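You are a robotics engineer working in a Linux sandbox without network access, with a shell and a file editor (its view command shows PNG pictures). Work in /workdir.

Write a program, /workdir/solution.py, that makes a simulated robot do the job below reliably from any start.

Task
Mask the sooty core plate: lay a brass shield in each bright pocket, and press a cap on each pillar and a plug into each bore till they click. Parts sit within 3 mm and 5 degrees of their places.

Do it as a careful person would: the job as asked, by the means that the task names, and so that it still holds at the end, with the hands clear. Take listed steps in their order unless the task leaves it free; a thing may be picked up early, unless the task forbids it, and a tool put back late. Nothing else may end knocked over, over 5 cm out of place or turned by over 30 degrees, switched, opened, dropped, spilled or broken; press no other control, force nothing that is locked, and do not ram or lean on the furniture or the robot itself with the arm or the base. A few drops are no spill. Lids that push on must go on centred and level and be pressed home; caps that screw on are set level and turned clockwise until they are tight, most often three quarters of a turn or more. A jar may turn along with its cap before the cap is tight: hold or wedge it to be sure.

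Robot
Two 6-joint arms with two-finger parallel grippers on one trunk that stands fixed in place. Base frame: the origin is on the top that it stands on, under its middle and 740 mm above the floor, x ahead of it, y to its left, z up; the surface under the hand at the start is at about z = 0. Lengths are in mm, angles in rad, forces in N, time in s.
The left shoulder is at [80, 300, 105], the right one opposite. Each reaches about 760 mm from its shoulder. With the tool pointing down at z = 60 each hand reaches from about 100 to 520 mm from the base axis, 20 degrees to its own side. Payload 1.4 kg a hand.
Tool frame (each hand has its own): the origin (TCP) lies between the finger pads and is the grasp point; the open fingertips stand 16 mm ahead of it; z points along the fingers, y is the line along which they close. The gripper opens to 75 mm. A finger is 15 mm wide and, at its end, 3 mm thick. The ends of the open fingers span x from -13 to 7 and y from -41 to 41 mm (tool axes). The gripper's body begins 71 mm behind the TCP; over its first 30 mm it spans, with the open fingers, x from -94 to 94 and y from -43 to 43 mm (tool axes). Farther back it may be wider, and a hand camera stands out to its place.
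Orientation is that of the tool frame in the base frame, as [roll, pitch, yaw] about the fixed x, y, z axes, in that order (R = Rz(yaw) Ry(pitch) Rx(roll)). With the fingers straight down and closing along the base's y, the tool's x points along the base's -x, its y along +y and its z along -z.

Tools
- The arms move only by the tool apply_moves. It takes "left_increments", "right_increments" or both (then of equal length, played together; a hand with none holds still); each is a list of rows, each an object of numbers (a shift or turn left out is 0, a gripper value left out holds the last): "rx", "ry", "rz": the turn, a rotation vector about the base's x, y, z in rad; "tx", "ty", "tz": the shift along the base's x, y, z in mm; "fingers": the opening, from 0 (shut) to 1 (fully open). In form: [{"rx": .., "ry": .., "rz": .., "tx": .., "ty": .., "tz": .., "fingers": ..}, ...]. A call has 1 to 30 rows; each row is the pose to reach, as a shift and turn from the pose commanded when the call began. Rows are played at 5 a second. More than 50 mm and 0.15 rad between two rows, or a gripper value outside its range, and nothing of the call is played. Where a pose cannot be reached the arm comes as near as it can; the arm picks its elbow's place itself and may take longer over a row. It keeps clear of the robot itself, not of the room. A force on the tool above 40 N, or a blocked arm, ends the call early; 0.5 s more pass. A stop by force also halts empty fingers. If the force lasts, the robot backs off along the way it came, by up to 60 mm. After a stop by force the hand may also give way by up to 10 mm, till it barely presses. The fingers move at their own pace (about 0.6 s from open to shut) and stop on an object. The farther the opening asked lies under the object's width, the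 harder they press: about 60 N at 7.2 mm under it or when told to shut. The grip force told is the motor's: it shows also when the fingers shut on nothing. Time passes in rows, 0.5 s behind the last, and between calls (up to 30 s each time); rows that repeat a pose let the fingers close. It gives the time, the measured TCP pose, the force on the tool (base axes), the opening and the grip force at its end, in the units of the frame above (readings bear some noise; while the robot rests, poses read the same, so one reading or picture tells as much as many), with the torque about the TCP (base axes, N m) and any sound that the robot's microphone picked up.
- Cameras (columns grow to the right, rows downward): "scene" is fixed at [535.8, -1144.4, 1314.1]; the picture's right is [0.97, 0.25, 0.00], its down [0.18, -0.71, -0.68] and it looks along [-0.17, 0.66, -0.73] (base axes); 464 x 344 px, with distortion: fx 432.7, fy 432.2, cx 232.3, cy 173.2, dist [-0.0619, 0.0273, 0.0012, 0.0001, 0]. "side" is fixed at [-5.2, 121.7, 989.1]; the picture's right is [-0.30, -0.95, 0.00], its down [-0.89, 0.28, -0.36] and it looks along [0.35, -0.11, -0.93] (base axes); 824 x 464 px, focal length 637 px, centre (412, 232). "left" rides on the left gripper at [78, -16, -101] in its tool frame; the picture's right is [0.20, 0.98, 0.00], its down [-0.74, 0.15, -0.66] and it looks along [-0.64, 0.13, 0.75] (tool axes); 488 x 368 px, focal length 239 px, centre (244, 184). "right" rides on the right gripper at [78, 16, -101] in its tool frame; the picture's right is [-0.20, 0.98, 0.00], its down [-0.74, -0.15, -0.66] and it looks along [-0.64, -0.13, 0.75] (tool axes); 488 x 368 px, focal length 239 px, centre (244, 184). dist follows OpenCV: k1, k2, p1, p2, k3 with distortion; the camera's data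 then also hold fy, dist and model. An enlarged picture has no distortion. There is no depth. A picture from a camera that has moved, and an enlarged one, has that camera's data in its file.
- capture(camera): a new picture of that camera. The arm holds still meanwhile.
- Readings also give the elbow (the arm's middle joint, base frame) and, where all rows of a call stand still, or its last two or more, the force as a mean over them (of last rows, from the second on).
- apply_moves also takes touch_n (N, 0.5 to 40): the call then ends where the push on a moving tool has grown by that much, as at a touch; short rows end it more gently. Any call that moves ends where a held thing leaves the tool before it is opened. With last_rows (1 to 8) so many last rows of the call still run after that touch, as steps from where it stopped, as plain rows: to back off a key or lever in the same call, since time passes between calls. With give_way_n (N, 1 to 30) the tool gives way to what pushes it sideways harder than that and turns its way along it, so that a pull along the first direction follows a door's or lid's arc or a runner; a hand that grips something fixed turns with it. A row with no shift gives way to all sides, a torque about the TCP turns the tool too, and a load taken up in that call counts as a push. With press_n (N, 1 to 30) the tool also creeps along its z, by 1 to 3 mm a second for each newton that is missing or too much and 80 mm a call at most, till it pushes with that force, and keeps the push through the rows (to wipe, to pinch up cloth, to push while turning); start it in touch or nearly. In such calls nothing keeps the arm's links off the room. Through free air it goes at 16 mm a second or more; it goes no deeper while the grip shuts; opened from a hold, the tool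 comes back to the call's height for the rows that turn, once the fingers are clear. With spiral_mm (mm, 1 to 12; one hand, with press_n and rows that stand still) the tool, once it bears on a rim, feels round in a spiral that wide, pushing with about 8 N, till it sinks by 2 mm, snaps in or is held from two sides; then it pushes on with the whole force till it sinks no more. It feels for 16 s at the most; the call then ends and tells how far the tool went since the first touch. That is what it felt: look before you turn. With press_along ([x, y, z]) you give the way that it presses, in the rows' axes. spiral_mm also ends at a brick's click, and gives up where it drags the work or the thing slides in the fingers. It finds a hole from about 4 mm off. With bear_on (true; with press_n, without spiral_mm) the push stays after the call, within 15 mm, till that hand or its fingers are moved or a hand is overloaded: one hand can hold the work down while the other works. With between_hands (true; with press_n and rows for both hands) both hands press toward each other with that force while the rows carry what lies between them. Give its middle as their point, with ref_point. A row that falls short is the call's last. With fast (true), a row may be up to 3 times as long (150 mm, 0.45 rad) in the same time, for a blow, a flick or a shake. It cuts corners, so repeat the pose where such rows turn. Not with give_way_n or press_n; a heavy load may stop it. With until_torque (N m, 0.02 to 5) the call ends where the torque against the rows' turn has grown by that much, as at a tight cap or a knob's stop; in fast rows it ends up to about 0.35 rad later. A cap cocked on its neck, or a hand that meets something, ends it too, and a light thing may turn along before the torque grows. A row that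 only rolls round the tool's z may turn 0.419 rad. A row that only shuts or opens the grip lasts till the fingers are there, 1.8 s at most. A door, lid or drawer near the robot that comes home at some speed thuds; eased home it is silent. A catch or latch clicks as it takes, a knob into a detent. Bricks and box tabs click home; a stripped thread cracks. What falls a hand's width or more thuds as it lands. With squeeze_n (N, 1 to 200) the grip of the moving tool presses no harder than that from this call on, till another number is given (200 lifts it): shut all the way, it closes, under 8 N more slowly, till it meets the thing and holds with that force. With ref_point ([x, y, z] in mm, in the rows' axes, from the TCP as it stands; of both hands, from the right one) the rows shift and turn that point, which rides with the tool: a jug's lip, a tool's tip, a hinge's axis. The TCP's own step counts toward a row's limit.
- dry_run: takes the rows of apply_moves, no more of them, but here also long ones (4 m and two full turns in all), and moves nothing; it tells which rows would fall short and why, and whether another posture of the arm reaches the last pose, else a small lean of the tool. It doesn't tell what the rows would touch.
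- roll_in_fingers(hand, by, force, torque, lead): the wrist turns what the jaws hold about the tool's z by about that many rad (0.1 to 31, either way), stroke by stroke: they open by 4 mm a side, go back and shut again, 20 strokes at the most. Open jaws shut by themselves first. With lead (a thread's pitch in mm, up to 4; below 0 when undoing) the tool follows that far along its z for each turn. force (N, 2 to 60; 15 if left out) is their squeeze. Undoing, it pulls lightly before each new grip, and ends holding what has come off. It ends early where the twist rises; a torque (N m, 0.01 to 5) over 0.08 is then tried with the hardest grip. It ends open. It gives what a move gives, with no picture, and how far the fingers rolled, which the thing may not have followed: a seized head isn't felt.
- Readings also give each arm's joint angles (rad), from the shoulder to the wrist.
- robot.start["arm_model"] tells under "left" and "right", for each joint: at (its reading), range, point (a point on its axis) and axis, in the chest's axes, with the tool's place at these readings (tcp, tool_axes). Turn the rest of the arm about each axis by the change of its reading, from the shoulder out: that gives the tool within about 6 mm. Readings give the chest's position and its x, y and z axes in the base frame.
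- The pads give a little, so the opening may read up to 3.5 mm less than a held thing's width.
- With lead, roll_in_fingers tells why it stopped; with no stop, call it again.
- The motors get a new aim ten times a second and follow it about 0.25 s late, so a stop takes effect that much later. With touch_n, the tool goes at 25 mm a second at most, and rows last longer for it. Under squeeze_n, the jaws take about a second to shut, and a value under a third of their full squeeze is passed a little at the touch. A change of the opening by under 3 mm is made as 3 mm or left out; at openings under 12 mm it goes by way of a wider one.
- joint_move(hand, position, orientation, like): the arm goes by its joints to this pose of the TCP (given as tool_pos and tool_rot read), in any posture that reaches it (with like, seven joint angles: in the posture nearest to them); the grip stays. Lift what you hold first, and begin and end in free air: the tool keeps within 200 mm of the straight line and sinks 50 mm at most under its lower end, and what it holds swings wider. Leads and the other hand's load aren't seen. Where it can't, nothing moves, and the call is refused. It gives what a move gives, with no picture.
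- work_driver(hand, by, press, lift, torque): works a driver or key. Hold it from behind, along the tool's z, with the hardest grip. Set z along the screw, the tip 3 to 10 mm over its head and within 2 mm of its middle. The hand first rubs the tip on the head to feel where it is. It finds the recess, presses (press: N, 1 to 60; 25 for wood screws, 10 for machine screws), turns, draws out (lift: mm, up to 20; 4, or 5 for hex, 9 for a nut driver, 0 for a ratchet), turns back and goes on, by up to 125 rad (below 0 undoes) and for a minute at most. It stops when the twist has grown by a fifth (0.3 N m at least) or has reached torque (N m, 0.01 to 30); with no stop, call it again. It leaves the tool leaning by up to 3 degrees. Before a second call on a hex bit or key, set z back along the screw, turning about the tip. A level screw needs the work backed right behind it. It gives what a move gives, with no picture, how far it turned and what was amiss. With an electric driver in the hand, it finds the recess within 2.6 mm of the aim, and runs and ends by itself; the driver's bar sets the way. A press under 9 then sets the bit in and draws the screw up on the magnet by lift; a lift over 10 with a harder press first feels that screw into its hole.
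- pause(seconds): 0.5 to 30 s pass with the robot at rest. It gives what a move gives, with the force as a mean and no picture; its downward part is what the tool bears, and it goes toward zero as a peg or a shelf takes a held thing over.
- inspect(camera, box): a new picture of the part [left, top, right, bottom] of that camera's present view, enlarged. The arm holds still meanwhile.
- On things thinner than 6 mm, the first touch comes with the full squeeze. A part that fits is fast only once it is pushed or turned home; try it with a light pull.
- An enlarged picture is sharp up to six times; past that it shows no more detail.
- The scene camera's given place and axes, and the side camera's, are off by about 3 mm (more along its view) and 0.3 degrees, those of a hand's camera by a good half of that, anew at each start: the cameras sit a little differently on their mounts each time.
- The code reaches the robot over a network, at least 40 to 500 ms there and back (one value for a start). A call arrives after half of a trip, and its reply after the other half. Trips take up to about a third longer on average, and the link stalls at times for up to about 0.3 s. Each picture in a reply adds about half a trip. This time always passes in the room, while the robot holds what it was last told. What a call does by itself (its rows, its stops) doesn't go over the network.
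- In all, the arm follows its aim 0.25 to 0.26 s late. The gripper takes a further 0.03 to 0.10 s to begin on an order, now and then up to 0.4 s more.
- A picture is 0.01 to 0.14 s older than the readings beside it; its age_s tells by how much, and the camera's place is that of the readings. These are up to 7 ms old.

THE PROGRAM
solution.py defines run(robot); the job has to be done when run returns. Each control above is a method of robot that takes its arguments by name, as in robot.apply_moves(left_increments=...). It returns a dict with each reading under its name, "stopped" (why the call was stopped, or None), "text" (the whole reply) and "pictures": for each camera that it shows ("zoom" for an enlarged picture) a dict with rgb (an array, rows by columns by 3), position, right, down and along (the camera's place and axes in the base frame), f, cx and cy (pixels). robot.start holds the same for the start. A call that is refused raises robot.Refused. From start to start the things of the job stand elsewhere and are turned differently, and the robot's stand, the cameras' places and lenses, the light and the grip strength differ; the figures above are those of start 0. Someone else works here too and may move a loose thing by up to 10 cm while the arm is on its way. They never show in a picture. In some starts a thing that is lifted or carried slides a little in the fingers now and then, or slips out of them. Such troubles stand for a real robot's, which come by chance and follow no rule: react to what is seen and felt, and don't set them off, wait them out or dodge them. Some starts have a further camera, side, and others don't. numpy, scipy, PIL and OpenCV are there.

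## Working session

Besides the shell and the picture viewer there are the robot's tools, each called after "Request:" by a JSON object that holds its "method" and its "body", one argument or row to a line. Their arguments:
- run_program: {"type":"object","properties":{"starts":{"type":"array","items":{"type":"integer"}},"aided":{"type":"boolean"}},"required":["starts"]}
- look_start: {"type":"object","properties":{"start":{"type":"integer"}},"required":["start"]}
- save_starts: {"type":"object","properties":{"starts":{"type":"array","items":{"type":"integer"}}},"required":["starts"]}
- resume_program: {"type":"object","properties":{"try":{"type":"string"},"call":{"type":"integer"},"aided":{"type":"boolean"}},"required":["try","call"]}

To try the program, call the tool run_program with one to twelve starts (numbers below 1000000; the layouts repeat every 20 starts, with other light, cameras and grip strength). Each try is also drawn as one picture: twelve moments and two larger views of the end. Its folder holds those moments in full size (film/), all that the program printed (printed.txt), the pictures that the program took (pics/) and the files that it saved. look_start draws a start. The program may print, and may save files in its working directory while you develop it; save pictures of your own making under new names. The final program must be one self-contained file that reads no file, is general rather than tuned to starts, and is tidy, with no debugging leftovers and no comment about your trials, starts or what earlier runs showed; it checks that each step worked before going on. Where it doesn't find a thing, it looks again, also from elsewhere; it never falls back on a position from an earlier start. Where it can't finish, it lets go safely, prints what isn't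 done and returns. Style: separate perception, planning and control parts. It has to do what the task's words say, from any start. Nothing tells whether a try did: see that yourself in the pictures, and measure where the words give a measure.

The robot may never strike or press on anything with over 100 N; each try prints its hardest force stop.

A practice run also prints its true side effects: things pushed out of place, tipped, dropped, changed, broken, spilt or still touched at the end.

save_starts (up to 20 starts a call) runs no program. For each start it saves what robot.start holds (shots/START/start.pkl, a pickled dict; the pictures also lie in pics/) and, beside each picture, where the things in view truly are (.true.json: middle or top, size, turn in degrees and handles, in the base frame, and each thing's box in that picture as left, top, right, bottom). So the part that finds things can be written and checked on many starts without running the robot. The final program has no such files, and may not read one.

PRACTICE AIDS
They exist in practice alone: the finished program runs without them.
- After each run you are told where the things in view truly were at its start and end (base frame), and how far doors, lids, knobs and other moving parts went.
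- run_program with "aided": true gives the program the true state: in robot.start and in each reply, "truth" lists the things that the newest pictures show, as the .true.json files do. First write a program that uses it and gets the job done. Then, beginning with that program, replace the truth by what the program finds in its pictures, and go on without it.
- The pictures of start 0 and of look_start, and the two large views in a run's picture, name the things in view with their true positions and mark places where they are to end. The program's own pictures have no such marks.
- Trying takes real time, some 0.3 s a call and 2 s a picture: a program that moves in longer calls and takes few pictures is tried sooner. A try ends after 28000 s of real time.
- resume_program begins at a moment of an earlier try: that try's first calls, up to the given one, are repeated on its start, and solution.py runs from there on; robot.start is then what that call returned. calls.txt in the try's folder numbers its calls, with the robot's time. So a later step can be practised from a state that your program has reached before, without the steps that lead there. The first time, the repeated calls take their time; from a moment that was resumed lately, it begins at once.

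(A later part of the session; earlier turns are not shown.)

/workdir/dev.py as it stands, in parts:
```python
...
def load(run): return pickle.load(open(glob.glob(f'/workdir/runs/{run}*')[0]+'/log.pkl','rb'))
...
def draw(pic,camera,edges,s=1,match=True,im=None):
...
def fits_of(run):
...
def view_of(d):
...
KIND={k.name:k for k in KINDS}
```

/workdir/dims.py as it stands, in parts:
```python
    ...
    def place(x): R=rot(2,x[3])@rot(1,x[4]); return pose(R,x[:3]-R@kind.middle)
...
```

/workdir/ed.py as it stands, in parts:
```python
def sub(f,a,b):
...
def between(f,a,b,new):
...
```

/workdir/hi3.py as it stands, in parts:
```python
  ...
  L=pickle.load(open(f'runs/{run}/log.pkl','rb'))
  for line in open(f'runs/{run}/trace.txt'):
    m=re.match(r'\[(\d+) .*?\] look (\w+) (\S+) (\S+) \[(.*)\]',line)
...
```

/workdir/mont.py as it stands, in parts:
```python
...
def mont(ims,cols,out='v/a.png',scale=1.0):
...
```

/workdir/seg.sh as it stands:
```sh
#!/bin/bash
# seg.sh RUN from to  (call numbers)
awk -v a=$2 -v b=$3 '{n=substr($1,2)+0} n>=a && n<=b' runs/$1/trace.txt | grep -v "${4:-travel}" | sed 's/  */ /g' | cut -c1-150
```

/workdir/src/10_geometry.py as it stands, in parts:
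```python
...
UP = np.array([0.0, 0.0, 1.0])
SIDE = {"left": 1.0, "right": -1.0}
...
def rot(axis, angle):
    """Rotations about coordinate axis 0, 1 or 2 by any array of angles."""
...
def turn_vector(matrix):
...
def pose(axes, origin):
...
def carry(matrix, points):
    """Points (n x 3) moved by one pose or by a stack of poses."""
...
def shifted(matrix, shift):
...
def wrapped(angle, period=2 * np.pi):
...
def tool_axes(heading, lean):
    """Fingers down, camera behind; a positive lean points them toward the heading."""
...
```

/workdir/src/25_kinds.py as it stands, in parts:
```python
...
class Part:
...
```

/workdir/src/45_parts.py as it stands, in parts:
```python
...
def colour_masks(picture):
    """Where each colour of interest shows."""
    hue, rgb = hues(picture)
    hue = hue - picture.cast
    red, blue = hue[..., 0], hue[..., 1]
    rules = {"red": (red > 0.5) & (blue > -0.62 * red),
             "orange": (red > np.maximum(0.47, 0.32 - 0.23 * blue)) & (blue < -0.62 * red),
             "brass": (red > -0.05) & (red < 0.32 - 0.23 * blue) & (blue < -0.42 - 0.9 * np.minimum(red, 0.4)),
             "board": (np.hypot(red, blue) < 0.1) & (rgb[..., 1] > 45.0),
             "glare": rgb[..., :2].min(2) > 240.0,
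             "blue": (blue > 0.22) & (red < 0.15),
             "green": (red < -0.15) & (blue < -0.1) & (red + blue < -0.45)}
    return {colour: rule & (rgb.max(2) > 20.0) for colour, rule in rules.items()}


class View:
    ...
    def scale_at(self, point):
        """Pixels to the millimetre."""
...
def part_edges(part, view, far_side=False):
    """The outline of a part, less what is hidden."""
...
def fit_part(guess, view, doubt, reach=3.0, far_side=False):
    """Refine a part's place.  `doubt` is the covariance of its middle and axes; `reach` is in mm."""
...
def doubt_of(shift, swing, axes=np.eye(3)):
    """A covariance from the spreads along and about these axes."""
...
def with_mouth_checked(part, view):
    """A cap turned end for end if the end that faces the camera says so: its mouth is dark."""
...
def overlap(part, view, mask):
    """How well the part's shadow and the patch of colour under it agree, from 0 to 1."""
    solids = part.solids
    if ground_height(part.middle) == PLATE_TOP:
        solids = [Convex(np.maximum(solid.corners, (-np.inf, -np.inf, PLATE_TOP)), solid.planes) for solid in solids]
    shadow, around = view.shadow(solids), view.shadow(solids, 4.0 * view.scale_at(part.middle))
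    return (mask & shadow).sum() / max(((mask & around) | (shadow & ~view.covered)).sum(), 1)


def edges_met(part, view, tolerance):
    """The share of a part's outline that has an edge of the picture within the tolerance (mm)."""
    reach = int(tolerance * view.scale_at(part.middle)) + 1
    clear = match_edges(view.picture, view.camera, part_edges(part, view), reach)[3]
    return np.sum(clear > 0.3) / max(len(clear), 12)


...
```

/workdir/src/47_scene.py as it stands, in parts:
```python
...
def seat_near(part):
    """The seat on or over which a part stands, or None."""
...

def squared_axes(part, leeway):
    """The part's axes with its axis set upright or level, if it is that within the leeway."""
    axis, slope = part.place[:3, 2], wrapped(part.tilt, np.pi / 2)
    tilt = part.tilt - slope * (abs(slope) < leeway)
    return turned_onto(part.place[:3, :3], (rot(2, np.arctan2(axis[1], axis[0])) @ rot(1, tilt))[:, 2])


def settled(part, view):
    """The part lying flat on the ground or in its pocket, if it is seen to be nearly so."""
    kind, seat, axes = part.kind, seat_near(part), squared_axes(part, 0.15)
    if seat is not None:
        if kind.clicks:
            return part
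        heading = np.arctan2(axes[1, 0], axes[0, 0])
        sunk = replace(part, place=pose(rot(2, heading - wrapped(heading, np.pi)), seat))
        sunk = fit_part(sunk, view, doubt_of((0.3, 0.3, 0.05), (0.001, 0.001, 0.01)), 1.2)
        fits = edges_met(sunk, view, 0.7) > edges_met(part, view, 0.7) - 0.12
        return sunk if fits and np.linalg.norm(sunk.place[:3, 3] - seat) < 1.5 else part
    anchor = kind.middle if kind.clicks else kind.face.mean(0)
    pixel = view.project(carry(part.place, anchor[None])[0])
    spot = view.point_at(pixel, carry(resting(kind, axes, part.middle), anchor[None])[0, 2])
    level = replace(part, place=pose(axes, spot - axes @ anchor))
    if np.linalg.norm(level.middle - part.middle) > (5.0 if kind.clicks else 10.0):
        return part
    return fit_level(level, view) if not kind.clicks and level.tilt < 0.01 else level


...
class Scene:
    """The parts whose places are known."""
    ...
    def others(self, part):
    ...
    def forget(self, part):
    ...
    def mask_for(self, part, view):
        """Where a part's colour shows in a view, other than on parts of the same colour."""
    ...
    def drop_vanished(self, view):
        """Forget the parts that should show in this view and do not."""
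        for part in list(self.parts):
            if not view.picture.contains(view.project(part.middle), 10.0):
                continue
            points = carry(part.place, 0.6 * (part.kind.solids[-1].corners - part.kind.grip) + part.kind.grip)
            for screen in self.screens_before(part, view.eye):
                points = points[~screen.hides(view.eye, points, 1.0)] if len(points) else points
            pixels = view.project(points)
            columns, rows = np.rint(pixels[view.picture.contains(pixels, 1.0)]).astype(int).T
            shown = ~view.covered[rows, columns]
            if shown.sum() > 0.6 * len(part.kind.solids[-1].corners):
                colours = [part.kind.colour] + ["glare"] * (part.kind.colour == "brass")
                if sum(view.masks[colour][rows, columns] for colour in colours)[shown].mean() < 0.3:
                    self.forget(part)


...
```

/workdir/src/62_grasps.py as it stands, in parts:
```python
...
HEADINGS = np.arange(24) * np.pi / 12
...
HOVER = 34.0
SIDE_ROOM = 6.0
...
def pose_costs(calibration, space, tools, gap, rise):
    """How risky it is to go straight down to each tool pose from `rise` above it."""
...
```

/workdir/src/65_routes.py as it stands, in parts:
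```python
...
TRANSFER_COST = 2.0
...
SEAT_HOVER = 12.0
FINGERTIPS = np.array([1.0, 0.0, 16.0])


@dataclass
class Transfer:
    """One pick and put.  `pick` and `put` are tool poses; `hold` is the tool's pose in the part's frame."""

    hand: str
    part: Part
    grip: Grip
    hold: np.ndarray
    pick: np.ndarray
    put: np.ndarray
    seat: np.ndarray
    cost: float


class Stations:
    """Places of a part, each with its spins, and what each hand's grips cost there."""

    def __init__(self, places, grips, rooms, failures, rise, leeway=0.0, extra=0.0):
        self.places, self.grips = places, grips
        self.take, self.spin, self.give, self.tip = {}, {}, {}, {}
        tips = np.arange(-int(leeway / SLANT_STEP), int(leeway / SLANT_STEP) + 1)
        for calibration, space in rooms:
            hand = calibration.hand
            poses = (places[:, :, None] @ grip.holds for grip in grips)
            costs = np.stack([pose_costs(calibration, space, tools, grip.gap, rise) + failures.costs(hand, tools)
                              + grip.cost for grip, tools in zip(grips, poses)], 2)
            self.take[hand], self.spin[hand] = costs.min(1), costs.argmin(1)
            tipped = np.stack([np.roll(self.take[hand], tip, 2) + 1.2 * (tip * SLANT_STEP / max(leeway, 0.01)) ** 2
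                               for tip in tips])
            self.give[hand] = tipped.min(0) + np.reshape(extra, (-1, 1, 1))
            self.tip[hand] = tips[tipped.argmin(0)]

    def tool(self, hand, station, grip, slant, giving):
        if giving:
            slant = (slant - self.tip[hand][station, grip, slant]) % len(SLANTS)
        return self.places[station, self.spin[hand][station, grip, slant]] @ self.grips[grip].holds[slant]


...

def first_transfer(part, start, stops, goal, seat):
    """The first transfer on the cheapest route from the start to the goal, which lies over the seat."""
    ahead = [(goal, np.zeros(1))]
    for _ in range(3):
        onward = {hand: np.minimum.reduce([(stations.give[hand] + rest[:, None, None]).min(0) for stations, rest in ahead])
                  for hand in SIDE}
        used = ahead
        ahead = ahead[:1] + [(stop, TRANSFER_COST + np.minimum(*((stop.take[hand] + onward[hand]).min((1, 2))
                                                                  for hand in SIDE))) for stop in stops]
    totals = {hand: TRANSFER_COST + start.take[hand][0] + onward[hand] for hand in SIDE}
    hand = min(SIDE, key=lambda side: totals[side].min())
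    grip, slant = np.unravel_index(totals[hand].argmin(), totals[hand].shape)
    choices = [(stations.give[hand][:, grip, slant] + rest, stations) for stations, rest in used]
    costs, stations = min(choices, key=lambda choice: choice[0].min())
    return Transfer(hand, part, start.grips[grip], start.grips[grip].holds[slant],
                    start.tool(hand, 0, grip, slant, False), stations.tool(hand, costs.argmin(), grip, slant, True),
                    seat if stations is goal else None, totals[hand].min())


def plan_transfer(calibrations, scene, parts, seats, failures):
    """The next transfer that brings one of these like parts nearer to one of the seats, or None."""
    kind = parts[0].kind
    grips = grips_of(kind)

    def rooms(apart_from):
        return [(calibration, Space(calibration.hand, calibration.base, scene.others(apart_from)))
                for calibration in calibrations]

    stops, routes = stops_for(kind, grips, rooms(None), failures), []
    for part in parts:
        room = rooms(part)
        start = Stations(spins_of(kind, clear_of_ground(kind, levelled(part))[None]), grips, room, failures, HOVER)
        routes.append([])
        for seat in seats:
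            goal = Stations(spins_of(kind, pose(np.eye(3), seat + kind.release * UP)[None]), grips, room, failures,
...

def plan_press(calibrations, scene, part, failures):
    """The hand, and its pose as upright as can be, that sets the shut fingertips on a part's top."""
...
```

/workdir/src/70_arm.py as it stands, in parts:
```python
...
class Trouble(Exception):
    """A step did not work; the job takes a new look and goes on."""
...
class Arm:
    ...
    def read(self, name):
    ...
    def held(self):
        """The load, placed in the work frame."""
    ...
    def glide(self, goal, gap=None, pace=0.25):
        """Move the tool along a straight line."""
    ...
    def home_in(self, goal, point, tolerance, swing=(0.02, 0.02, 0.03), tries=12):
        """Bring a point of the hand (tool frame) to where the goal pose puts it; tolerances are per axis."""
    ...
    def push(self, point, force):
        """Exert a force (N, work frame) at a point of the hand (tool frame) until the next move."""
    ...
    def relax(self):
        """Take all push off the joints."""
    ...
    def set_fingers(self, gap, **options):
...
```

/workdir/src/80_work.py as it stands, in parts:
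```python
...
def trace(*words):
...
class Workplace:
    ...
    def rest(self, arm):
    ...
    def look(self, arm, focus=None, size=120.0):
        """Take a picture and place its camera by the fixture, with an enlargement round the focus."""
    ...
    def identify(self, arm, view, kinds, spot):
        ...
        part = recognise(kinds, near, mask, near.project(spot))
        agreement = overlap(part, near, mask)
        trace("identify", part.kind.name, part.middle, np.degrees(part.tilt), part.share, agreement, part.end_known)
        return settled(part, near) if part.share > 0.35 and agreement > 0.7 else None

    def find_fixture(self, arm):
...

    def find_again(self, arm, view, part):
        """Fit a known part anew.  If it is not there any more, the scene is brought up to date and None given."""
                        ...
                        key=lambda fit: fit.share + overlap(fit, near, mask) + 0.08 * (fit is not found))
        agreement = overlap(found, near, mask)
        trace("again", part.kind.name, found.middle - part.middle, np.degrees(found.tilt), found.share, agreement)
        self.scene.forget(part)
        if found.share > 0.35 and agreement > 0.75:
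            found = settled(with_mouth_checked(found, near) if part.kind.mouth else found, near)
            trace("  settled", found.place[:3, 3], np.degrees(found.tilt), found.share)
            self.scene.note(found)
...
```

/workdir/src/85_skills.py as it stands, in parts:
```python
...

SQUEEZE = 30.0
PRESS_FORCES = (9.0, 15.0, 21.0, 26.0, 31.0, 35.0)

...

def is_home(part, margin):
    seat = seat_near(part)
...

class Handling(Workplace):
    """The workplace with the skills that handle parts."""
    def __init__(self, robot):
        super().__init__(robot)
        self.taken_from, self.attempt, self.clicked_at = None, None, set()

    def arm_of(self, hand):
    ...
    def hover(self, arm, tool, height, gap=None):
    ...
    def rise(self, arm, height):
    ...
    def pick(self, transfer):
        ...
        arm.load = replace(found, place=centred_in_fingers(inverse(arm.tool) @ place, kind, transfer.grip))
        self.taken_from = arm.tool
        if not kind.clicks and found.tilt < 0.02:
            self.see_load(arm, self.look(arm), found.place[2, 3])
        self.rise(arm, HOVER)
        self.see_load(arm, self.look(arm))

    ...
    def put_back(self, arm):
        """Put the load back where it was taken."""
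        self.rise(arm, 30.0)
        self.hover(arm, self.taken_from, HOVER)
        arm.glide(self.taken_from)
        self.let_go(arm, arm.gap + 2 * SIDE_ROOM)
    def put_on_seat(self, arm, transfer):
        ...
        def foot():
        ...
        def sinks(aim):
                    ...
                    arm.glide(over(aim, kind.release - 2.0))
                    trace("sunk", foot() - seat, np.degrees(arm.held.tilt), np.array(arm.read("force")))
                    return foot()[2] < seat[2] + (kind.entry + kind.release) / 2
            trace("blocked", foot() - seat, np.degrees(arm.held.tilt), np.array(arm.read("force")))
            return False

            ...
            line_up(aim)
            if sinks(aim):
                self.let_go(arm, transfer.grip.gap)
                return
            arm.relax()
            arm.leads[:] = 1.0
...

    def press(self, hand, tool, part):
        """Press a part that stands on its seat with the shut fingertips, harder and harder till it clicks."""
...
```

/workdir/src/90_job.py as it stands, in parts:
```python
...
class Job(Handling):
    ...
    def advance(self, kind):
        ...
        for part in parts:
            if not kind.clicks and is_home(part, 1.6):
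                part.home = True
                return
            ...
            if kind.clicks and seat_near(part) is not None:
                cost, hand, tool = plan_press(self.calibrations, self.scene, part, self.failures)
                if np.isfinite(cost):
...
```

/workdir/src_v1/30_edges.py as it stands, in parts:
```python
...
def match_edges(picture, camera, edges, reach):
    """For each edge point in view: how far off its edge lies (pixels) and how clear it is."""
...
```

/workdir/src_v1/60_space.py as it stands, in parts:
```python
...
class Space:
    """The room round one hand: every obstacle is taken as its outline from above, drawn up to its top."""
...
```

```bash
cd /workdir; ./seg.sh 012_start2 100 340 | head -90
```

```text
[102 p54 t117] look right 0.74 294.55 [ 0.03 -1.33 0.35]
[103 p55 t117] load [ 0.01 -0.02 0.42] [-0. 0. -0.43] 0.69 0.96 gap 13.00
[103 p55 t117] over seat [-0.02 0.08 8.51] 0.27
[104 p55 t118] entered [0.94 0.02 2.07] 0.28 [ 0.9 -0.5 -0.2]
[105 p55 t120] sunk [ 0.64 0.04 -0.78] 0.13 [2.6 4.1 1.3]
[109 p56 t123] look right 0.79 194.56 [ 1.57 -0.05 0.6 ]
[110 p57 t123] again oblong shield [-2.34 0.08 5.06] 0.74 0.92 0.92
[110 p57 t123] settled [-2.14 27.67 33.77] 0.74 0.92
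[110 p57 t123] TRANSFER oblong shield right 2.37 from [-1.98 27.69 46.27] 0.74 lean -0.00 -0.00 to [ 0. 28. 30.] [ 0.87 27.5 58. ] 
[112 p58 t130] look right 0.72 188.40 [-0.1 0. 0.28]
[113 p59 t130] again oblong shield [ 1.94 -0.55 -2.8 ] 2.55 0.79 0.98
[113 p59 t130] settled [-0.04 28.15 30. ] 0.01 0.61
[115 p59 t134] at grasp True [-0.14 0.32 -0.7 0. 0. 0. ]
[116 p59 t135] shut 13.20 28.90
[117 p60 t135] look right 0.70 140.96 [-0.18 0.45 0.14]
[118 p61 t135] load [ 0.42 0.29 -0.05] [0.11 0.01 0.08] 0.96 0.98 gap 13.20
[120 p62 t137] look right 0.65 194.34 [-0.28 0.03 0.35]
[121 p63 t137] load [0. 0.02 0.12] [-0. -0. 0.08] 0.92 0.93 gap 13.00
[124 p65 t139] look right 0.66 254.99 [-0.41 0.22 -0.37]
[125 p66 t139] load [-0. 0.01 -0.06] [-0. 0. -0.07] 0.96 0.93 gap 13.00
[125 p66 t139] over seat [-2.1 -0.84 14.88] 0.72
[134 p68 t146] look right 0.67 222.52 [-0.07 -0.03 -0.24]
[135 p69 t146] load [ 0. -0. 0.02] [ 0. 0. -0.1] 0.97 0.93 gap 13.00
[135 p69 t146] over seat [ 0.19 -0.25 7.67] 0.12
[136 p69 t147] entered [-0.61 0.06 2.13] 0.53 [-4. -4.4 -0.9]
[137 p69 t148] sunk [ 0.05 -0.35 -0.82] 0.14 [ 2.6 2.6 -0.3]
[141 p70 t152] look right 0.71 180.87 [-0.14 0.24 0.42]
[142 p71 t152] again oblong shield [1.52 0.14 4.13] 1.09 0.93 0.93
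[142 p71 t152] settled [ 1.27 27.42 32.87] 1.09 0.93
[142 p71 t152] TRANSFER oblong shield right 2.40 from [ 1.19 27.19 45.37] 1.09 lean 0.00 -0.00 to [ 0. 28. 30.] [ 0.5 27.13 58. ] 
[144 p72 t157] look right 0.80 161.42 [0.07 0.29 0.53]
[145 p73 t157] again oblong shield [-0.62 -0.3 -0.2 ] 1.16 0.96 0.93
[145 p73 t157] settled [ 0.56 27.14 32.68] 1.16 0.96
[148 p73 t161] at grasp True [ 0.51 0.36 -0.64 0. -0. 0. ]
[149 p73 t162] shut 13.20 31.60
[151 p74 t164] look right 0.75 161.88 [ 0.51 -0.07 0.12]
[152 p75 t164] load [-0.01 0.41 1.21] [ 0.01 -0. -1.26] 0.66 0.92 gap 13.20
[155 p77 t166] look right 0.77 242.23 [ 0.14 -0.2 -0.43]
[156 p78 t166] load [-0. 0.02 0.03] [ 0. -0. -0.28] 0.61 0.93 gap 13.20
[156 p78 t166] over seat [-0.29 -1.79 14.23] 0.46
[162 p80 t170] look right 0.75 232.75 [-0.3 -0.64 -0.18]
[163 p81 t170] load [-0. -0.04 -0.04] [ 0. 0. -0.35] 0.60 0.93 gap 13.20
[163 p81 t170] over seat [-0.42 -0.9 8.39] 0.28
[166 p83 t172] look right 0.76 239.91 [0.07 0.09 0.84]
[167 p84 t172] load [-0. 0.08 0.03] [ 0. -0. -0.06] 0.60 0.93 gap 13.20
[167 p84 t172] over seat [ 0.7 0.67 10.76] 0.27
[177 p84 t181] blocked [0.67 1.22 8.04] 1.05 [0.7 0.9 5.5]
[182 p86 t184] look right 0.77 240.48 [-0.11 0.02 0.36]
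[183 p87 t184] load [ 0. -0.22 -0.43] [ 0. 0. -0.22] 0.67 0.93 gap 13.20
[183 p87 t184] over seat [0.01 0.7 8.48] 0.24
[193 p87 t194] blocked [0.6 2.05 7.62] 0.82 [1.3 0.8 6.6]
[202 p89 t201] look right 0.77 240.99 [-0.01 0.28 0.56]
[203 p90 t201] load [ 0. 0.15 -0.1 ] [-0. 0. 0.22] 0.57 0.93 gap 13.20
[203 p90 t201] over seat [ 0.33 -0.37 8.38] 0.65
[213 p90 t210] blocked [ 0.95 -0.4 7.4 ] 1.51 [-3.5 -3.1 3.2]
[225 p92 t219] look right 0.77 240.98 [-0.24 -0.05 0.33]
[226 p93 t219] load [ 0.01 0.31 -0.91] [-0. -0. 0.39] 0.53 0.90 gap 13.20
[226 p93 t219] over seat [-0.61 -0.76 9.17] 0.70
[230 p95 t222] look right 0.77 240.07 [-0.05 -0.66 -0.14]
[231 p96 t222] load [ 0. 0.02 -0.04] [-0. 0. -0.07] 0.56 0.90 gap 13.20
[231 p96 t222] over seat [-0.19 -0.6 9.32] 0.80
[241 p96 t232] blocked [-0.44 -0.63 7.88] 1.42 [2.3 2.6 5.8]
[251 p98 t239] look right 0.71 245.38 [0.37 0.29 0.49]
[252 p99 t239] load [ 0. -0.1 -0.05] [-0. 0. -0.25] 0.60 0.86 gap 13.20
[252 p99 t239] over seat [-0.02 2.56 9.53] 0.16
[257 p101 t242] look right 0.70 242.10 [0.65 0.37 0.69]
[258 p102 t242] load [ 0. 0.1 -0.24] [-0. 0. 0.32] 0.52 0.86 gap 13.20
[258 p102 t242] over seat [-0.3 2.17 9.61] 0.20
[268 p102 t252] blocked [0.43 2.46 8.69] 0.81 [-0.4 -1.2 3.6]
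[278 p104 t260] look right 0.77 239.31 [0.54 0.27 0.67]
[279 p105 t260] load [ 0. -0.02 -0.04] [0. 0. 0.01] 0.63 0.90 gap 13.20
[279 p105 t260] over seat [ 0.66 -1.61 9.12] 0.82
[289 p105 t269] blocked [ 0.95 -1.07 7.59] 1.06 [-4.1 -5.1 3.1]
[291 p105 t271] TROUBLE the oblong shield does not go onto its seat
[299 p106 t280] look right 0.83 169.49 [-0.1 0.16 0.28]
[300 p107 t280] again oblong shield [-0.8 0.61 -4.05] 3.74 0.60 0.92
[300 p107 t280] settled [-2.54 26.6 34.35] 3.74 0.60
[301 p108 t280] look right 0.83 170.89 [-0.09 0.14 0.25]
[301 p108 t280] TRANSFER oblong shield right 2.36 from [-1.94 26.04 46.83] 3.74 lean -0.00 -0.00 to [ 0. 28. 30.] [-0.5 28.87 58. ] 
[303 p109 t290] look right 0.72 205.33 [-0.29 -0.11 -0.18]
[304 p110 t290] again oblong shield [0.88 5.77 3.63] 5.15 0.74 0.86
[304 p110 t290] settled [-1.63 30.83 38.01] 5.15 0.74
[306 p110 t293] at grasp True [ 0.05 0.01 -0.84 0. -0. -0. ]
[307 p110 t294] shut 14.00 19.20
[309 p111 t296] look right 0.72 224.38 [-0.05 -0.38 0. ]
[310 p112 t296] load [0. 0.3 2.01] [ 0. -0. -2.57] 0.37 0.87 gap 13.20
[313 p114 t298] look right 0.68 313.67 [-0.36 0.04 -0.55]
[314 p115 t298] load [0.3 0.07 2.14] [ 0.02 -11.62 -0.15] 0.61 0.87 gap 13.20
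[314 p115 t298] over seat [-0.41 -3.47 10.36] 12.20
[324 p117 t306] look right 0.83 338.37 [-0.08 -0.7 0.23]
```

```bash
cd /workdir; cat > sh4.py <<'E'
from dev import *
ims=[]
for run in sorted(glob.glob('runs/01[0-9]_*')):
  run=os.path.basename(run)
  if not os.path.exists(f'runs/{run}/fits.pkl'): continue
  try: F=fits_of(run)
  except Exception as e: continue
  for d in F:
    if d['who']!='find_again' or 'shield' not in d['kind']: continue
    k=KIND[d['kind']]; part=Part(k,d['guess']); seat=seat_near(part)
    if seat is None: continue
    v=view_of(d); found=fit_part(part,v,doubt_of(4.0,0.15),4.0)
    axes=squared_axes(found,0.15); heading=np.arctan2(axes[1,0],axes[0,0])
    sunk=Part(k,pose(rot(2,heading-wrapped(heading,np.pi)),seat))
    s2=fit_part(sunk,v,doubt_of((0.3,0.3,0.05),(0.001,0.001,0.01)),1.2)
    s3=fit_part(sunk,v,doubt_of((0.6,0.6,0.05),(0.001,0.001,0.015)),1.8)
    mask=Scene().mask_for(s2,v)
    print(run,d['call'],d['pic'],k.name,'free',found.place[:3,3]-seat,'%.2f'%found.share,'%.1f'%np.degrees(found.tilt),'sunk',s2.place[:3,3]-seat,'%.2f'%s2.share,'met',np.array([edges_met(p,v,t) for t in (.7,1.2) for p in (found,s2)]),'ov',np.array([overlap(p,v,mask) for p in (found,s2)]))
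    if run=='012_start2' and len(ims)<6:
        ims.append(cv2.resize(draw(v.picture,v.camera,part_edges(s2,v),1),(488,368)))
mont(ims,3)
E
python sh4.py
```

```text
011_start0 117 44 round shield free [-0.996 -0.243 -0.9  ] 0.74 4.9 sunk [ 0.07   0.184 -0.011] 0.60 met [1. 1. 1. 1.] ov [0.93  0.976]
011_start0 242 79 oblong shield free [ 0.255 -0.512  0.638] 0.71 1.6 sunk [ 0.382 -0.069  0.   ] 0.55 met [0.971 0.963 1.    1.   ] ov [0.941 0.976]
012_start0 79 43 round shield free [-0.476 -0.026 -0.691] 0.67 2.6 sunk [-0.247  0.048  0.   ] 0.83 met [1. 1. 1. 1.] ov [0.983 0.987]
012_start0 113 57 oblong shield free [-1.942  0.411 -2.545] 0.00 0.3 sunk [-0.003 -0.069 -0.009] 0.52 met [0.    0.986 0.    1.   ] ov [0.886 0.979]
012_start1 72 43 round shield free [0.287 0.071 0.301] 0.95 0.2 sunk [0.306 0.173 0.01 ] 0.90 met [1. 1. 1. 1.] ov [0.984 0.978]
012_start1 115 60 oblong shield free [ 1.056 -0.627  3.337] 0.89 1.3 sunk [ 0.001 -0.137 -0.007] 0.53 met [1.    0.973 1.    1.   ] ov [0.929 0.987]
012_start2 79 43 round shield free [-0.354  0.107 -1.734] 0.00 0.4 sunk [ 0.157 -0.126 -0.009] 0.77 met [0.    0.991 0.    1.   ] ov [0.97  0.982]
012_start2 110 57 oblong shield free [-2.377 -0.332  4.168] 0.96 1.0 sunk [-0.436  0.13  -0.   ] 0.71 met [1.    0.833 1.    1.   ] ov [0.914 0.974]
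012_start2 113 59 oblong shield free [ 0.706 -1.384  3.293] 0.89 1.0 sunk [-0.041  0.147 -0.004] 0.61 met [0.917 1.    1.    1.   ] ov [0.925 0.98 ]
012_start2 142 71 oblong shield free [ 1.446 -0.748  3.27 ] 0.95 1.0 sunk [ 0.41  -0.116 -0.005] 0.58 met [1.    0.865 1.    1.   ] ov [0.921 0.968]
012_start2 145 73 oblong shield free [ 0.635 -1.067  3.01 ] 0.91 1.0 sunk [ 0.446 -0.082 -0.003] 0.66 met [1.    0.852 1.    0.904] ov [0.919 0.951]
012_start2 300 107 oblong shield free [-2.537 -1.402  4.352] 0.60 3.7 sunk [ 0.657 -0.408 -0.004] 0.37 met [0.899 0.586 0.935 0.671] ov [0.92  0.821]
012_start2 304 110 oblong shield free [-1.626  2.831  8.008] 0.74 5.2 sunk [-0.591  0.491 -0.007] 0.42 met [0.95  0.645 1.    0.768] ov [0.862 0.885]
012_start2 365 126 oblong shield free [0.262 0.815 2.514] 0.91 2.6 sunk [-0.048  0.351 -0.003] 0.52 met [0.863 0.671 1.    1.   ] ov [0.947 0.957]
012_start2 368 128 oblong shield free [0.023 1.247 2.42 ] 0.98 1.1 sunk [-0.036  0.372 -0.007] 0.65 met [0.978 0.86  0.993 1.   ] ov [0.934 0.967]
012_start2 399 140 oblong shield free [0.018 1.188 2.26 ] 0.92 1.0 sunk [-0.076 -0.248 -0.003] 0.63 met [0.985 0.97  1.    1.   ] ov [0.933 0.974]
012_start3 83 43 round shield free [-0.391  0.198 -1.424] 0.00 0.2 sunk [-0.129 -0.317 -0.011] 0.72 met [0. 1. 0. 1.] ov [0.962 0.983]
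012_start3 192 72 oblong shield free [-0.904  1.297 -2.738] 0.00 0.2 sunk [ 0.045  0.091 -0.004] 0.68 met [0. 1. 0. 1.] ov [0.877 0.968]
```

View /workdir/v/a.png

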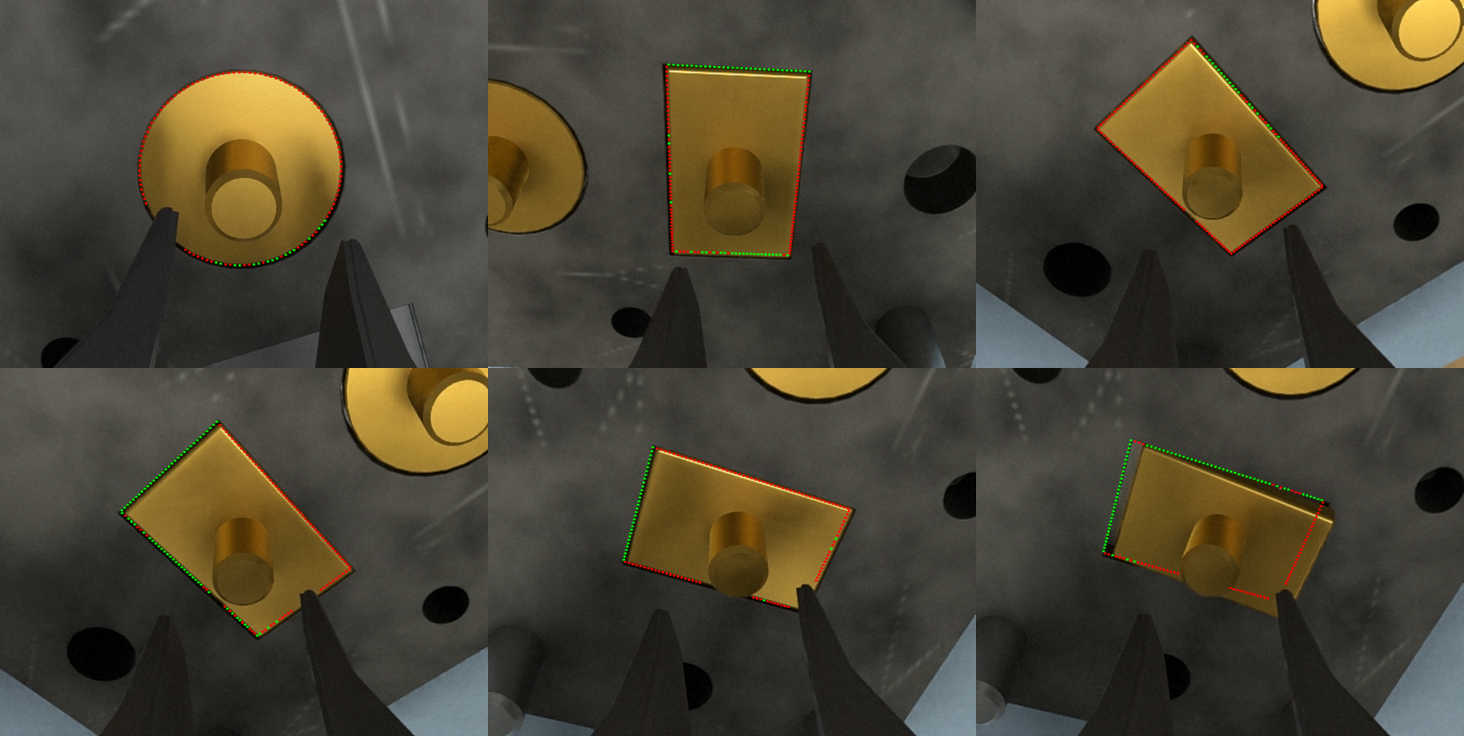

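```bash
cd /workdir; cat > ld2.py <<'E'
from dev import *
import re
ims=[]
for run in sorted(glob.glob('runs/012_*')):
  run=os.path.basename(run)
  T=open(f'runs/{run}/trace.txt').read()
  calls=[int(m) for m in re.findall(r'\[(\d+) [^\]]*\] TROUBLE the [a-z ]* does not show',T)]
  F={d['call']:d for d in fits_of(run)}
  for c in calls:
    d=F[c]; k=KIND[d['kind']]; v=view_of(d); p=Part(k,d['found']); m=v.masks[k.colour]
    im=v.picture.rgb[...,::-1].astype(np.uint8).copy()
    im=(255*(im/255.)**.6).astype(np.uint8)
    cs,_=cv2.findContours(m.astype(np.uint8),cv2.RETR_LIST,cv2.CHAIN_APPROX_NONE); cv2.drawContours(im,cs,-1,(255,0,255),1)
    cs,_=cv2.findContours(v.covered.astype(np.uint8),cv2.RETR_LIST,cv2.CHAIN_APPROX_NONE); cv2.drawContours(im,cs,-1,(255,255,0),1)
    im=draw(v.picture,v.camera,part_edges(p,v),1,im=im)
    im=cv2.resize(im,(366,276),interpolation=cv2.INTER_AREA); cv2.putText(im,f'{run[-6:]} {c} {d["share"]:.2f} {overlap(p,v,m):.2f}',(4,16),0,.5,(0,255,255),1); ims.append(im)
print(len(ims)); mont(ims[:16],4)
E
python ld2.py
```

```text
18
```

View /workdir/v/a.png

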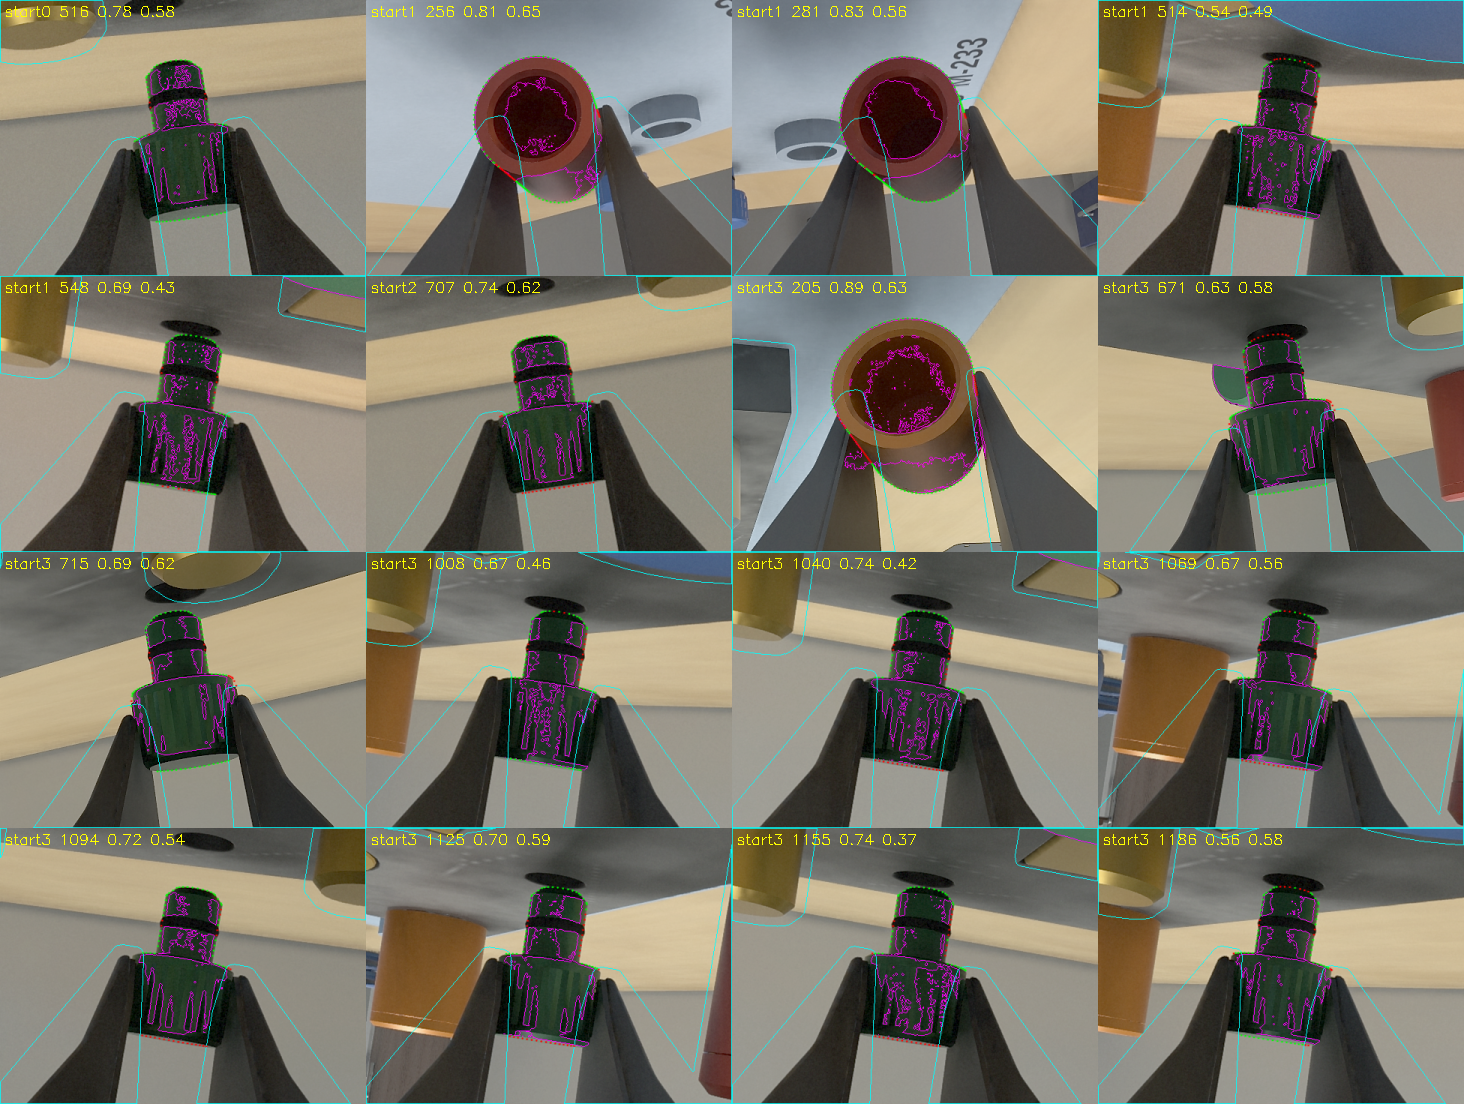

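```bash
cd /workdir; cat > e1.py <<'E'
from ed import *
sub('45_parts.py','''    return {colour: rule & (rgb.max(2) > 20.0) for colour, rule in rules.items()}''',
'''    masks = {colour: rule & (rgb.max(2) > 20.0) for colour, rule in rules.items()}
    return dict(masks, dark=rgb.max(2) < 32.0)''')
sub('45_parts.py','''    """How well the part's shadow and the patch of colour under it agree, from 0 to 1."""''',
'''    """How well the part's shadow and the patch of colour under it agree, from 0 to 1; dark pixels tell little."""''')
sub('45_parts.py','''    return (mask & shadow).sum() / max(((mask & around) | (shadow & ~view.covered)).sum(), 1)''',
'''    bare = shadow & ~mask & ~view.covered
    return (mask & shadow).sum() / max((mask & around).sum() + bare.sum() - 0.8 * (bare & view.masks["dark"]).sum(), 1)''')
E
cat ed.py; python e1.py; cat > ld3.py <<'E'
from dev import *
rows=[]
for run in sorted(glob.glob('runs/012_*')):
  run=os.path.basename(run)
  for d in fits_of(run):
    k=KIND[d['kind']]; v=view_of(d); p=Part(k,d['found']); m=Scene().mask_for(p,v)
    rows.append((d['share']+overlap(p,v,m),d['share'],overlap(p,v,m),run,d['call'],d['pic'],d['who'],k.name))
rows.sort()
for r in rows[:32]: print('%.2f %.2f %.2f'%r[:3],*r[3:])
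print(len(rows),np.percentile([r[2] for r in rows],[1,3,10,50]))
E
python ld3.py
```

```text
def sub(f,a,b):
    f='/workdir/src/'+f if '/' not in f else f
    s=open(f).read(); assert s.count(a)==1,(f,s.count(a),a); open(f,'w').write(s.replace(a,b))
def between(f,a,b,new):
    f='/workdir/src/'+f
    s=open(f).read(); i=s.index(a); j=s.index(b,i) if b else len(s); open(f,'w').write(s[:i]+new+s[j:])
0.67 0.20 0.47 012_start2 513 193 find_again cap
0.74 0.29 0.45 012_start3 1196 418 find_again small plug
0.87 0.12 0.75 012_start1 339 154 find_again cap
0.89 0.00 0.89 012_start3 192 72 find_again oblong shield
0.90 0.00 0.90 012_start0 113 57 find_again oblong shield
0.95 0.30 0.64 012_start3 372 148 find_again cap
0.97 0.00 0.97 012_start3 83 43 find_again round shield
0.98 0.00 0.98 012_start2 79 43 find_again round shield
0.99 0.14 0.86 012_start1 392 178 find_again large plug
1.05 0.20 0.84 012_start0 383 162 find_again large plug
1.07 0.34 0.73 012_start3 455 183 find_again cap
1.12 0.43 0.69 012_start0 293 131 find_again cap
1.14 0.41 0.72 012_start3 611 237 find_again large plug
1.22 0.49 0.73 012_start2 348 121 see_load oblong shield
1.22 0.35 0.87 012_start2 314 115 see_load oblong shield
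1.22 0.37 0.85 012_start2 310 112 see_load oblong shield
1.32 0.49 0.83 012_start3 759 281 see_load small plug
1.32 0.54 0.78 012_start1 514 232 see_load small plug
1.34 0.49 0.85 012_start3 815 290 see_load small plug
1.35 0.50 0.84 012_start1 291 133 find_again cap
1.37 0.56 0.82 012_start3 1186 416 see_load small plug
1.38 0.63 0.75 012_start3 671 255 see_load small plug
1.38 0.59 0.79 012_start2 325 118 see_load oblong shield
1.39 0.52 0.87 012_start2 258 102 see_load oblong shield
1.41 0.46 0.95 012_start1 441 200 see_load small plug
1.41 0.52 0.89 012_start3 904 305 see_load small plug
1.41 0.49 0.93 012_start1 579 258 see_load small plug
1.42 0.74 0.69 012_start3 1155 403 see_load small plug
1.43 0.69 0.74 012_start1 548 245 see_load small plug
1.43 0.67 0.77 012_start3 1008 341 see_load small plug
1.44 0.53 0.90 012_start2 226 93 see_load oblong shield
1.44 0.51 0.93 012_start0 450 190 see_load small plug
492 [0.718 0.761 0.828 0.939]
```

```bash
cd /workdir; rm -rf src_v2; cp -r src src_v2; cat > e1.py <<'E'
from ed import *
# --- perception
sub('45_parts.py','''def edges_met(part, view, tolerance):
    """The share of a part's outline that has an edge of the picture within the tolerance (mm)."""
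    reach = int(tolerance * view.scale_at(part.middle)) + 1
    clear = match_edges(view.picture, view.camera, part_edges(part, view), reach)[3]
    return np.sum(clear > 0.3) / max(len(clear), 12)
''','''def convincing(part, view, mask):
    """Whether edges and colour together show that the part is there."""
    agreement = overlap(part, view, mask)
    trace("  fit", part.share, agreement)
    return part.share > 0.3 and agreement > 0.6 and part.share + agreement > 1.12
''')
sub('47_scene.py','def settled(part, view):','def settled(part, view, mask):')
sub('47_scene.py','''        fits = edges_met(sunk, view, 0.7) > edges_met(part, view, 0.7) - 0.12
''','''        fits = sunk.share > 0.3 and overlap(sunk, view, mask) > overlap(part, view, mask) - 0.025
''')
sub('47_scene.py','''            shown = ~view.covered[rows, columns]
''','''            shown = ~(view.covered | view.masks["dark"])[rows, columns]
''')
sub('80_work.py','''        agreement = overlap(part, near, mask)
        trace("identify", part.kind.name, part.middle, np.degrees(part.tilt), part.share, agreement, part.end_known)
        return settled(part, near) if part.share > 0.35 and agreement > 0.7 else None
''','''        trace("identify", part.kind.name, part.middle, np.degrees(part.tilt), part.end_known)
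        return settled(part, near, mask) if convincing(part, near, mask) else None
''')
sub('80_work.py','''        agreement = overlap(found, near, mask)
        trace("again", part.kind.name, found.middle - part.middle, np.degrees(found.tilt), found.share, agreement)
        self.scene.forget(part)
        if found.share > 0.35 and agreement > 0.75:
            found = settled(with_mouth_checked(found, near) if part.kind.mouth else found, near)
''','''        trace("again", part.kind.name, found.middle - part.middle, np.degrees(found.tilt))
        self.scene.forget(part)
        if convincing(found, near, mask):
            found = settled(with_mouth_checked(found, near) if part.kind.mouth else found, near, mask)
''')
# --- planning
between('65_routes.py','def first_transfer(','def plan_transfer(','''def first_transfer(part, start, stops, goal, seat):
    """The first transfer on the cheapest route from the start to the goal, which lies over the seat.

    How a shield sits in the fingers is known well only if it is taken from level ground.
    """

    def onward(ahead):
        return {hand: np.minimum.reduce([(stations.give[hand] + rest[:, None, None]).min(0) for stations, rest in ahead])
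                for hand in SIDE}

    ahead = [(goal, np.zeros(1))]
    for _ in range(2):
        costs = onward(ahead)
        ahead[1:] = [(stop, TRANSFER_COST + np.minimum(*((stop.take[hand] + costs[hand]).min((1, 2)) for hand in SIDE)))
                     for stop in stops]
    if stops and not (part.kind.clicks or on_level_ground(part)):
        del ahead[0]
    totals = {hand: TRANSFER_COST + start.take[hand][0] + costs for hand, costs in onward(ahead).items()}
    hand = min(SIDE, key=lambda side: totals[side].min())
    grip, slant = np.unravel_index(totals[hand].argmin(), totals[hand].shape)
    choices = [(stations.give[hand][:, grip, slant] + rest, stations) for stations, rest in ahead]
    costs, stations = min(choices, key=lambda choice: choice[0].min())
    return Transfer(hand, part, start.grips[grip], start.grips[grip].holds[slant],
                    start.tool(hand, 0, grip, slant, False), stations.tool(hand, costs.argmin(), grip, slant, True),
                    seat if stations is goal else None, totals[hand].min())


''')
between('65_routes.py','def plan_press(',None,'''def plan_press(calibrations, scene, part, failures, gripped):
    """The press that is as upright as can be, or None."""
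    point, gap = (HEAD_GRIP, 2 * (part.kind.grip_radius + SIDE_ROOM)) if gripped else (FINGERTIPS, 0.0)
    axes = tool_axes(HEADINGS[:, None], np.radians(np.arange(-30, 45, 5))).reshape(-1, 3, 3)
    tools, choices = pose(axes, seat_near(part) + part.kind.height * UP - axes @ point), []
    for calibration in calibrations:
        space = Space(calibration.hand, calibration.base, scene.others(part))
        costs = pose_costs(calibration, space, tools, gap, HOVER)
        costs += 8.0 * (1.0 + axes[:, 2, 2]) + failures.costs(calibration.hand, tools)
        choices.append(Press(calibration.hand, part, tools[np.argmin(costs)], point, gap, costs.min()))
    best = min(choices, key=lambda choice: choice.cost)
    return best if np.isfinite(best.cost) else None
''')
sub('65_routes.py','''FINGERTIPS = np.array([1.0, 0.0, 16.0])
''','''FINGERTIPS = np.array([1.0, 0.0, 16.0])
HEAD_GRIP = np.array([-1.0, 0.0, 6.0])
''')
sub('65_routes.py','''class Stations:
''','''@dataclass
class Press:
    """A push on a seated part.  `point` is where its top lies in the tool frame; with no `gap` the fingers stay shut."""

    hand: str
    part: Part
    tool: np.ndarray
    point: np.ndarray
    gap: float
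    cost: float


class Stations:
''')
sub('47_scene.py','''def squared_axes(''','''def on_level_ground(part):
    return part.tilt < 0.02 and seat_near(part) is None


def squared_axes(''')
# --- skills
sub('85_skills.py','''SQUEEZE = 30.0
''','''SQUEEZE, FIRM_SQUEEZE = 30.0, 55.0
''')
between('85_skills.py','def is_home(','class Handling','''def is_down(part, margin):
    seat = seat_near(part)
    return seat is not None and part.place[2, 3] - seat[2] < margin and part.tilt < 0.1


''')
sub('85_skills.py','''        self.taken_from, self.attempt, self.clicked_at = None, None, set()
''','''        self.taken_from, self.attempt, self.secured = None, None, set()

    def is_home(self, part):
        """Whether a part was heard or felt to go home, and is seen to be there."""
        return is_down(part, 2.6) and tuple(seat_near(part)) in self.secured
''')
sub('85_skills.py','''        agreement = overlap(found, near, mask)
        trace("load", (found.middle - guess.middle) @ tool[:3, :3], np.degrees(turn_vector(found.place[:3, :3] @ guess.place[:3, :3].T)) @ tool[:3, :3], found.share, agreement, "gap", arm.gap)
        if found.share < 0.3 or agreement < 0.65:
''','''        trace("load", (found.middle - guess.middle) @ tool[:3, :3], np.degrees(turn_vector(found.place[:3, :3] @ guess.place[:3, :3].T)) @ tool[:3, :3], "gap", arm.gap)
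        if not convincing(found, near, mask):
''')
sub('85_skills.py','''        self.taken_from = arm.tool
        if not kind.clicks and found.tilt < 0.02:
''','''        self.taken_from = arm.tool
        if seat_near(found) is not None:
            self.secured.discard(tuple(seat_near(found)))
        if not kind.clicks and on_level_ground(found):
''')
sub('85_skills.py','''                    trace("sunk", foot() - seat, np.degrees(arm.held.tilt), np.array(arm.read("force")))
''','''                    trace("sunk", foot() - seat, np.degrees(arm.held.tilt), np.array(arm.read("force")))
                    if kind.clicks and foot()[2] > seat[2] + kind.release + 2.0:
                        self.push_home(arm, arm.load.place[:3, 3], kind, seat, (7.0,))
''')
sub('85_skills.py','''            if sinks(aim):
                self.let_go''','''            if sinks(aim):
                if not kind.clicks:
                    self.secured.add(tuple(seat))
                self.let_go''')
between('85_skills.py','    def press(',None,'''    def push_home(self, arm, point, kind, seat, forces):
        """Push down, harder and harder, till the part clicks or the hand strays.  True if all forces were tried."""
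        clicks, tried = self.link.clicks, 0
        for force in forces:
            try:
                arm.push(point, -force * UP)
            except Trouble:
                break
            tried += 1
            stray = carry(arm.tool, point[None])[0] - seat
            trace("press", force, stray, np.array(arm.read("force")))
            if self.link.clicks > clicks or np.linalg.norm(stray[:2]) > kind.grip_radius - 2.0:
                break
        arm.relax()
        if self.link.clicks > clicks:
            self.secured.add(tuple(seat))
        return tried == len(forces)

    def press(self, press):
        """Press home a part that stands on its seat, held by its head or under the shut fingertips."""
        arm, kind, axes = self.arm_of(press.hand), press.part.kind, press.tool[:3, :3]
        self.attempt = (arm.hand, press.tool)
        self.hover(arm, pose(axes, press.part.top - axes @ press.point), 28.0 if press.gap else 20.0, press.gap)
        part = self.find_again(arm, self.look(arm, press.part.top, 70.0), press.part)
        if part is None or seat_near(part) is None:
            raise Trouble(f"the {kind.name} is not on its seat")
        seat, tool = seat_near(part), pose(axes, part.top - axes @ press.point)
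        above = 12.0 if press.gap else 4.0
        arm.glide(shifted(tool, (above + 1.0) * UP))
        arm.home_in(shifted(tool, above * UP), press.point, (1.0, 1.0, 2.0), tries=8)
        if press.gap:
            arm.glide(shifted(tool, 0.5 * UP))
            arm.home_in(tool, press.point, (1.0, 1.0, 1.0), tries=8)
            arm.set_fingers(0.0, squeeze_n=FIRM_SQUEEZE)
            trace("held", carry(arm.tool, press.point[None])[0] - part.top, arm.gap, arm.read("finger_force"))
        else:
            arm.glide(shifted(tool, -2.0 * UP))
        hardest = self.push_home(arm, press.point, kind, seat, PRESS_FORCES)
        if press.gap:
            arm.set_fingers(press.gap)
        self.rise(arm, 30.0)
        found = self.find_again(arm, self.look(arm, part.top, 70.0), part)
        trace("pressed", None if found is None else found.place[:3, 3] - seat)
        if found is not None and hardest and is_down(found, 0.7 if kind.mouth else 2.0):
            self.secured.add(tuple(seat))
        if found is None or not self.is_home(found):
            raise Trouble(f"the {kind.name} has not gone home")
''')
sub('90_job.py','''            if not kind.clicks and is_home(part, 1.6):
''','''            if self.is_home(part):
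''')
between('90_job.py','                cost, hand, tool = plan_press','        taken = ','''                # A plug cants under fingertips, so it is held; every third try is made the other way.
                gripped = bool(kind.mouth) == (self.setbacks[kind] % 3 == 2)
                press = plan_press(self.calibrations, self.scene, part, self.failures, gripped)
                press = press or plan_press(self.calibrations, self.scene, part, self.failures, not gripped)
                if press is not None:
                    trace("PRESS", kind.name, press.hand, press.cost, press.gap, np.degrees(np.arcsin(-press.tool[2, 0])))
                    self.press(press)
                    return
''')
sub('90_job.py','''        else:
            self.rise(arm, 30.0)
        self.observe''','''        else:
            if arm.gap > 5.0 and arm.read("finger_force") > 5.0:
                arm.set_fingers(arm.gap + 2 * SIDE_ROOM)
            self.rise(arm, 30.0)
        self.observe''')
E
python e1.py && ./build.sh && echo ok
```

```text
ok
```

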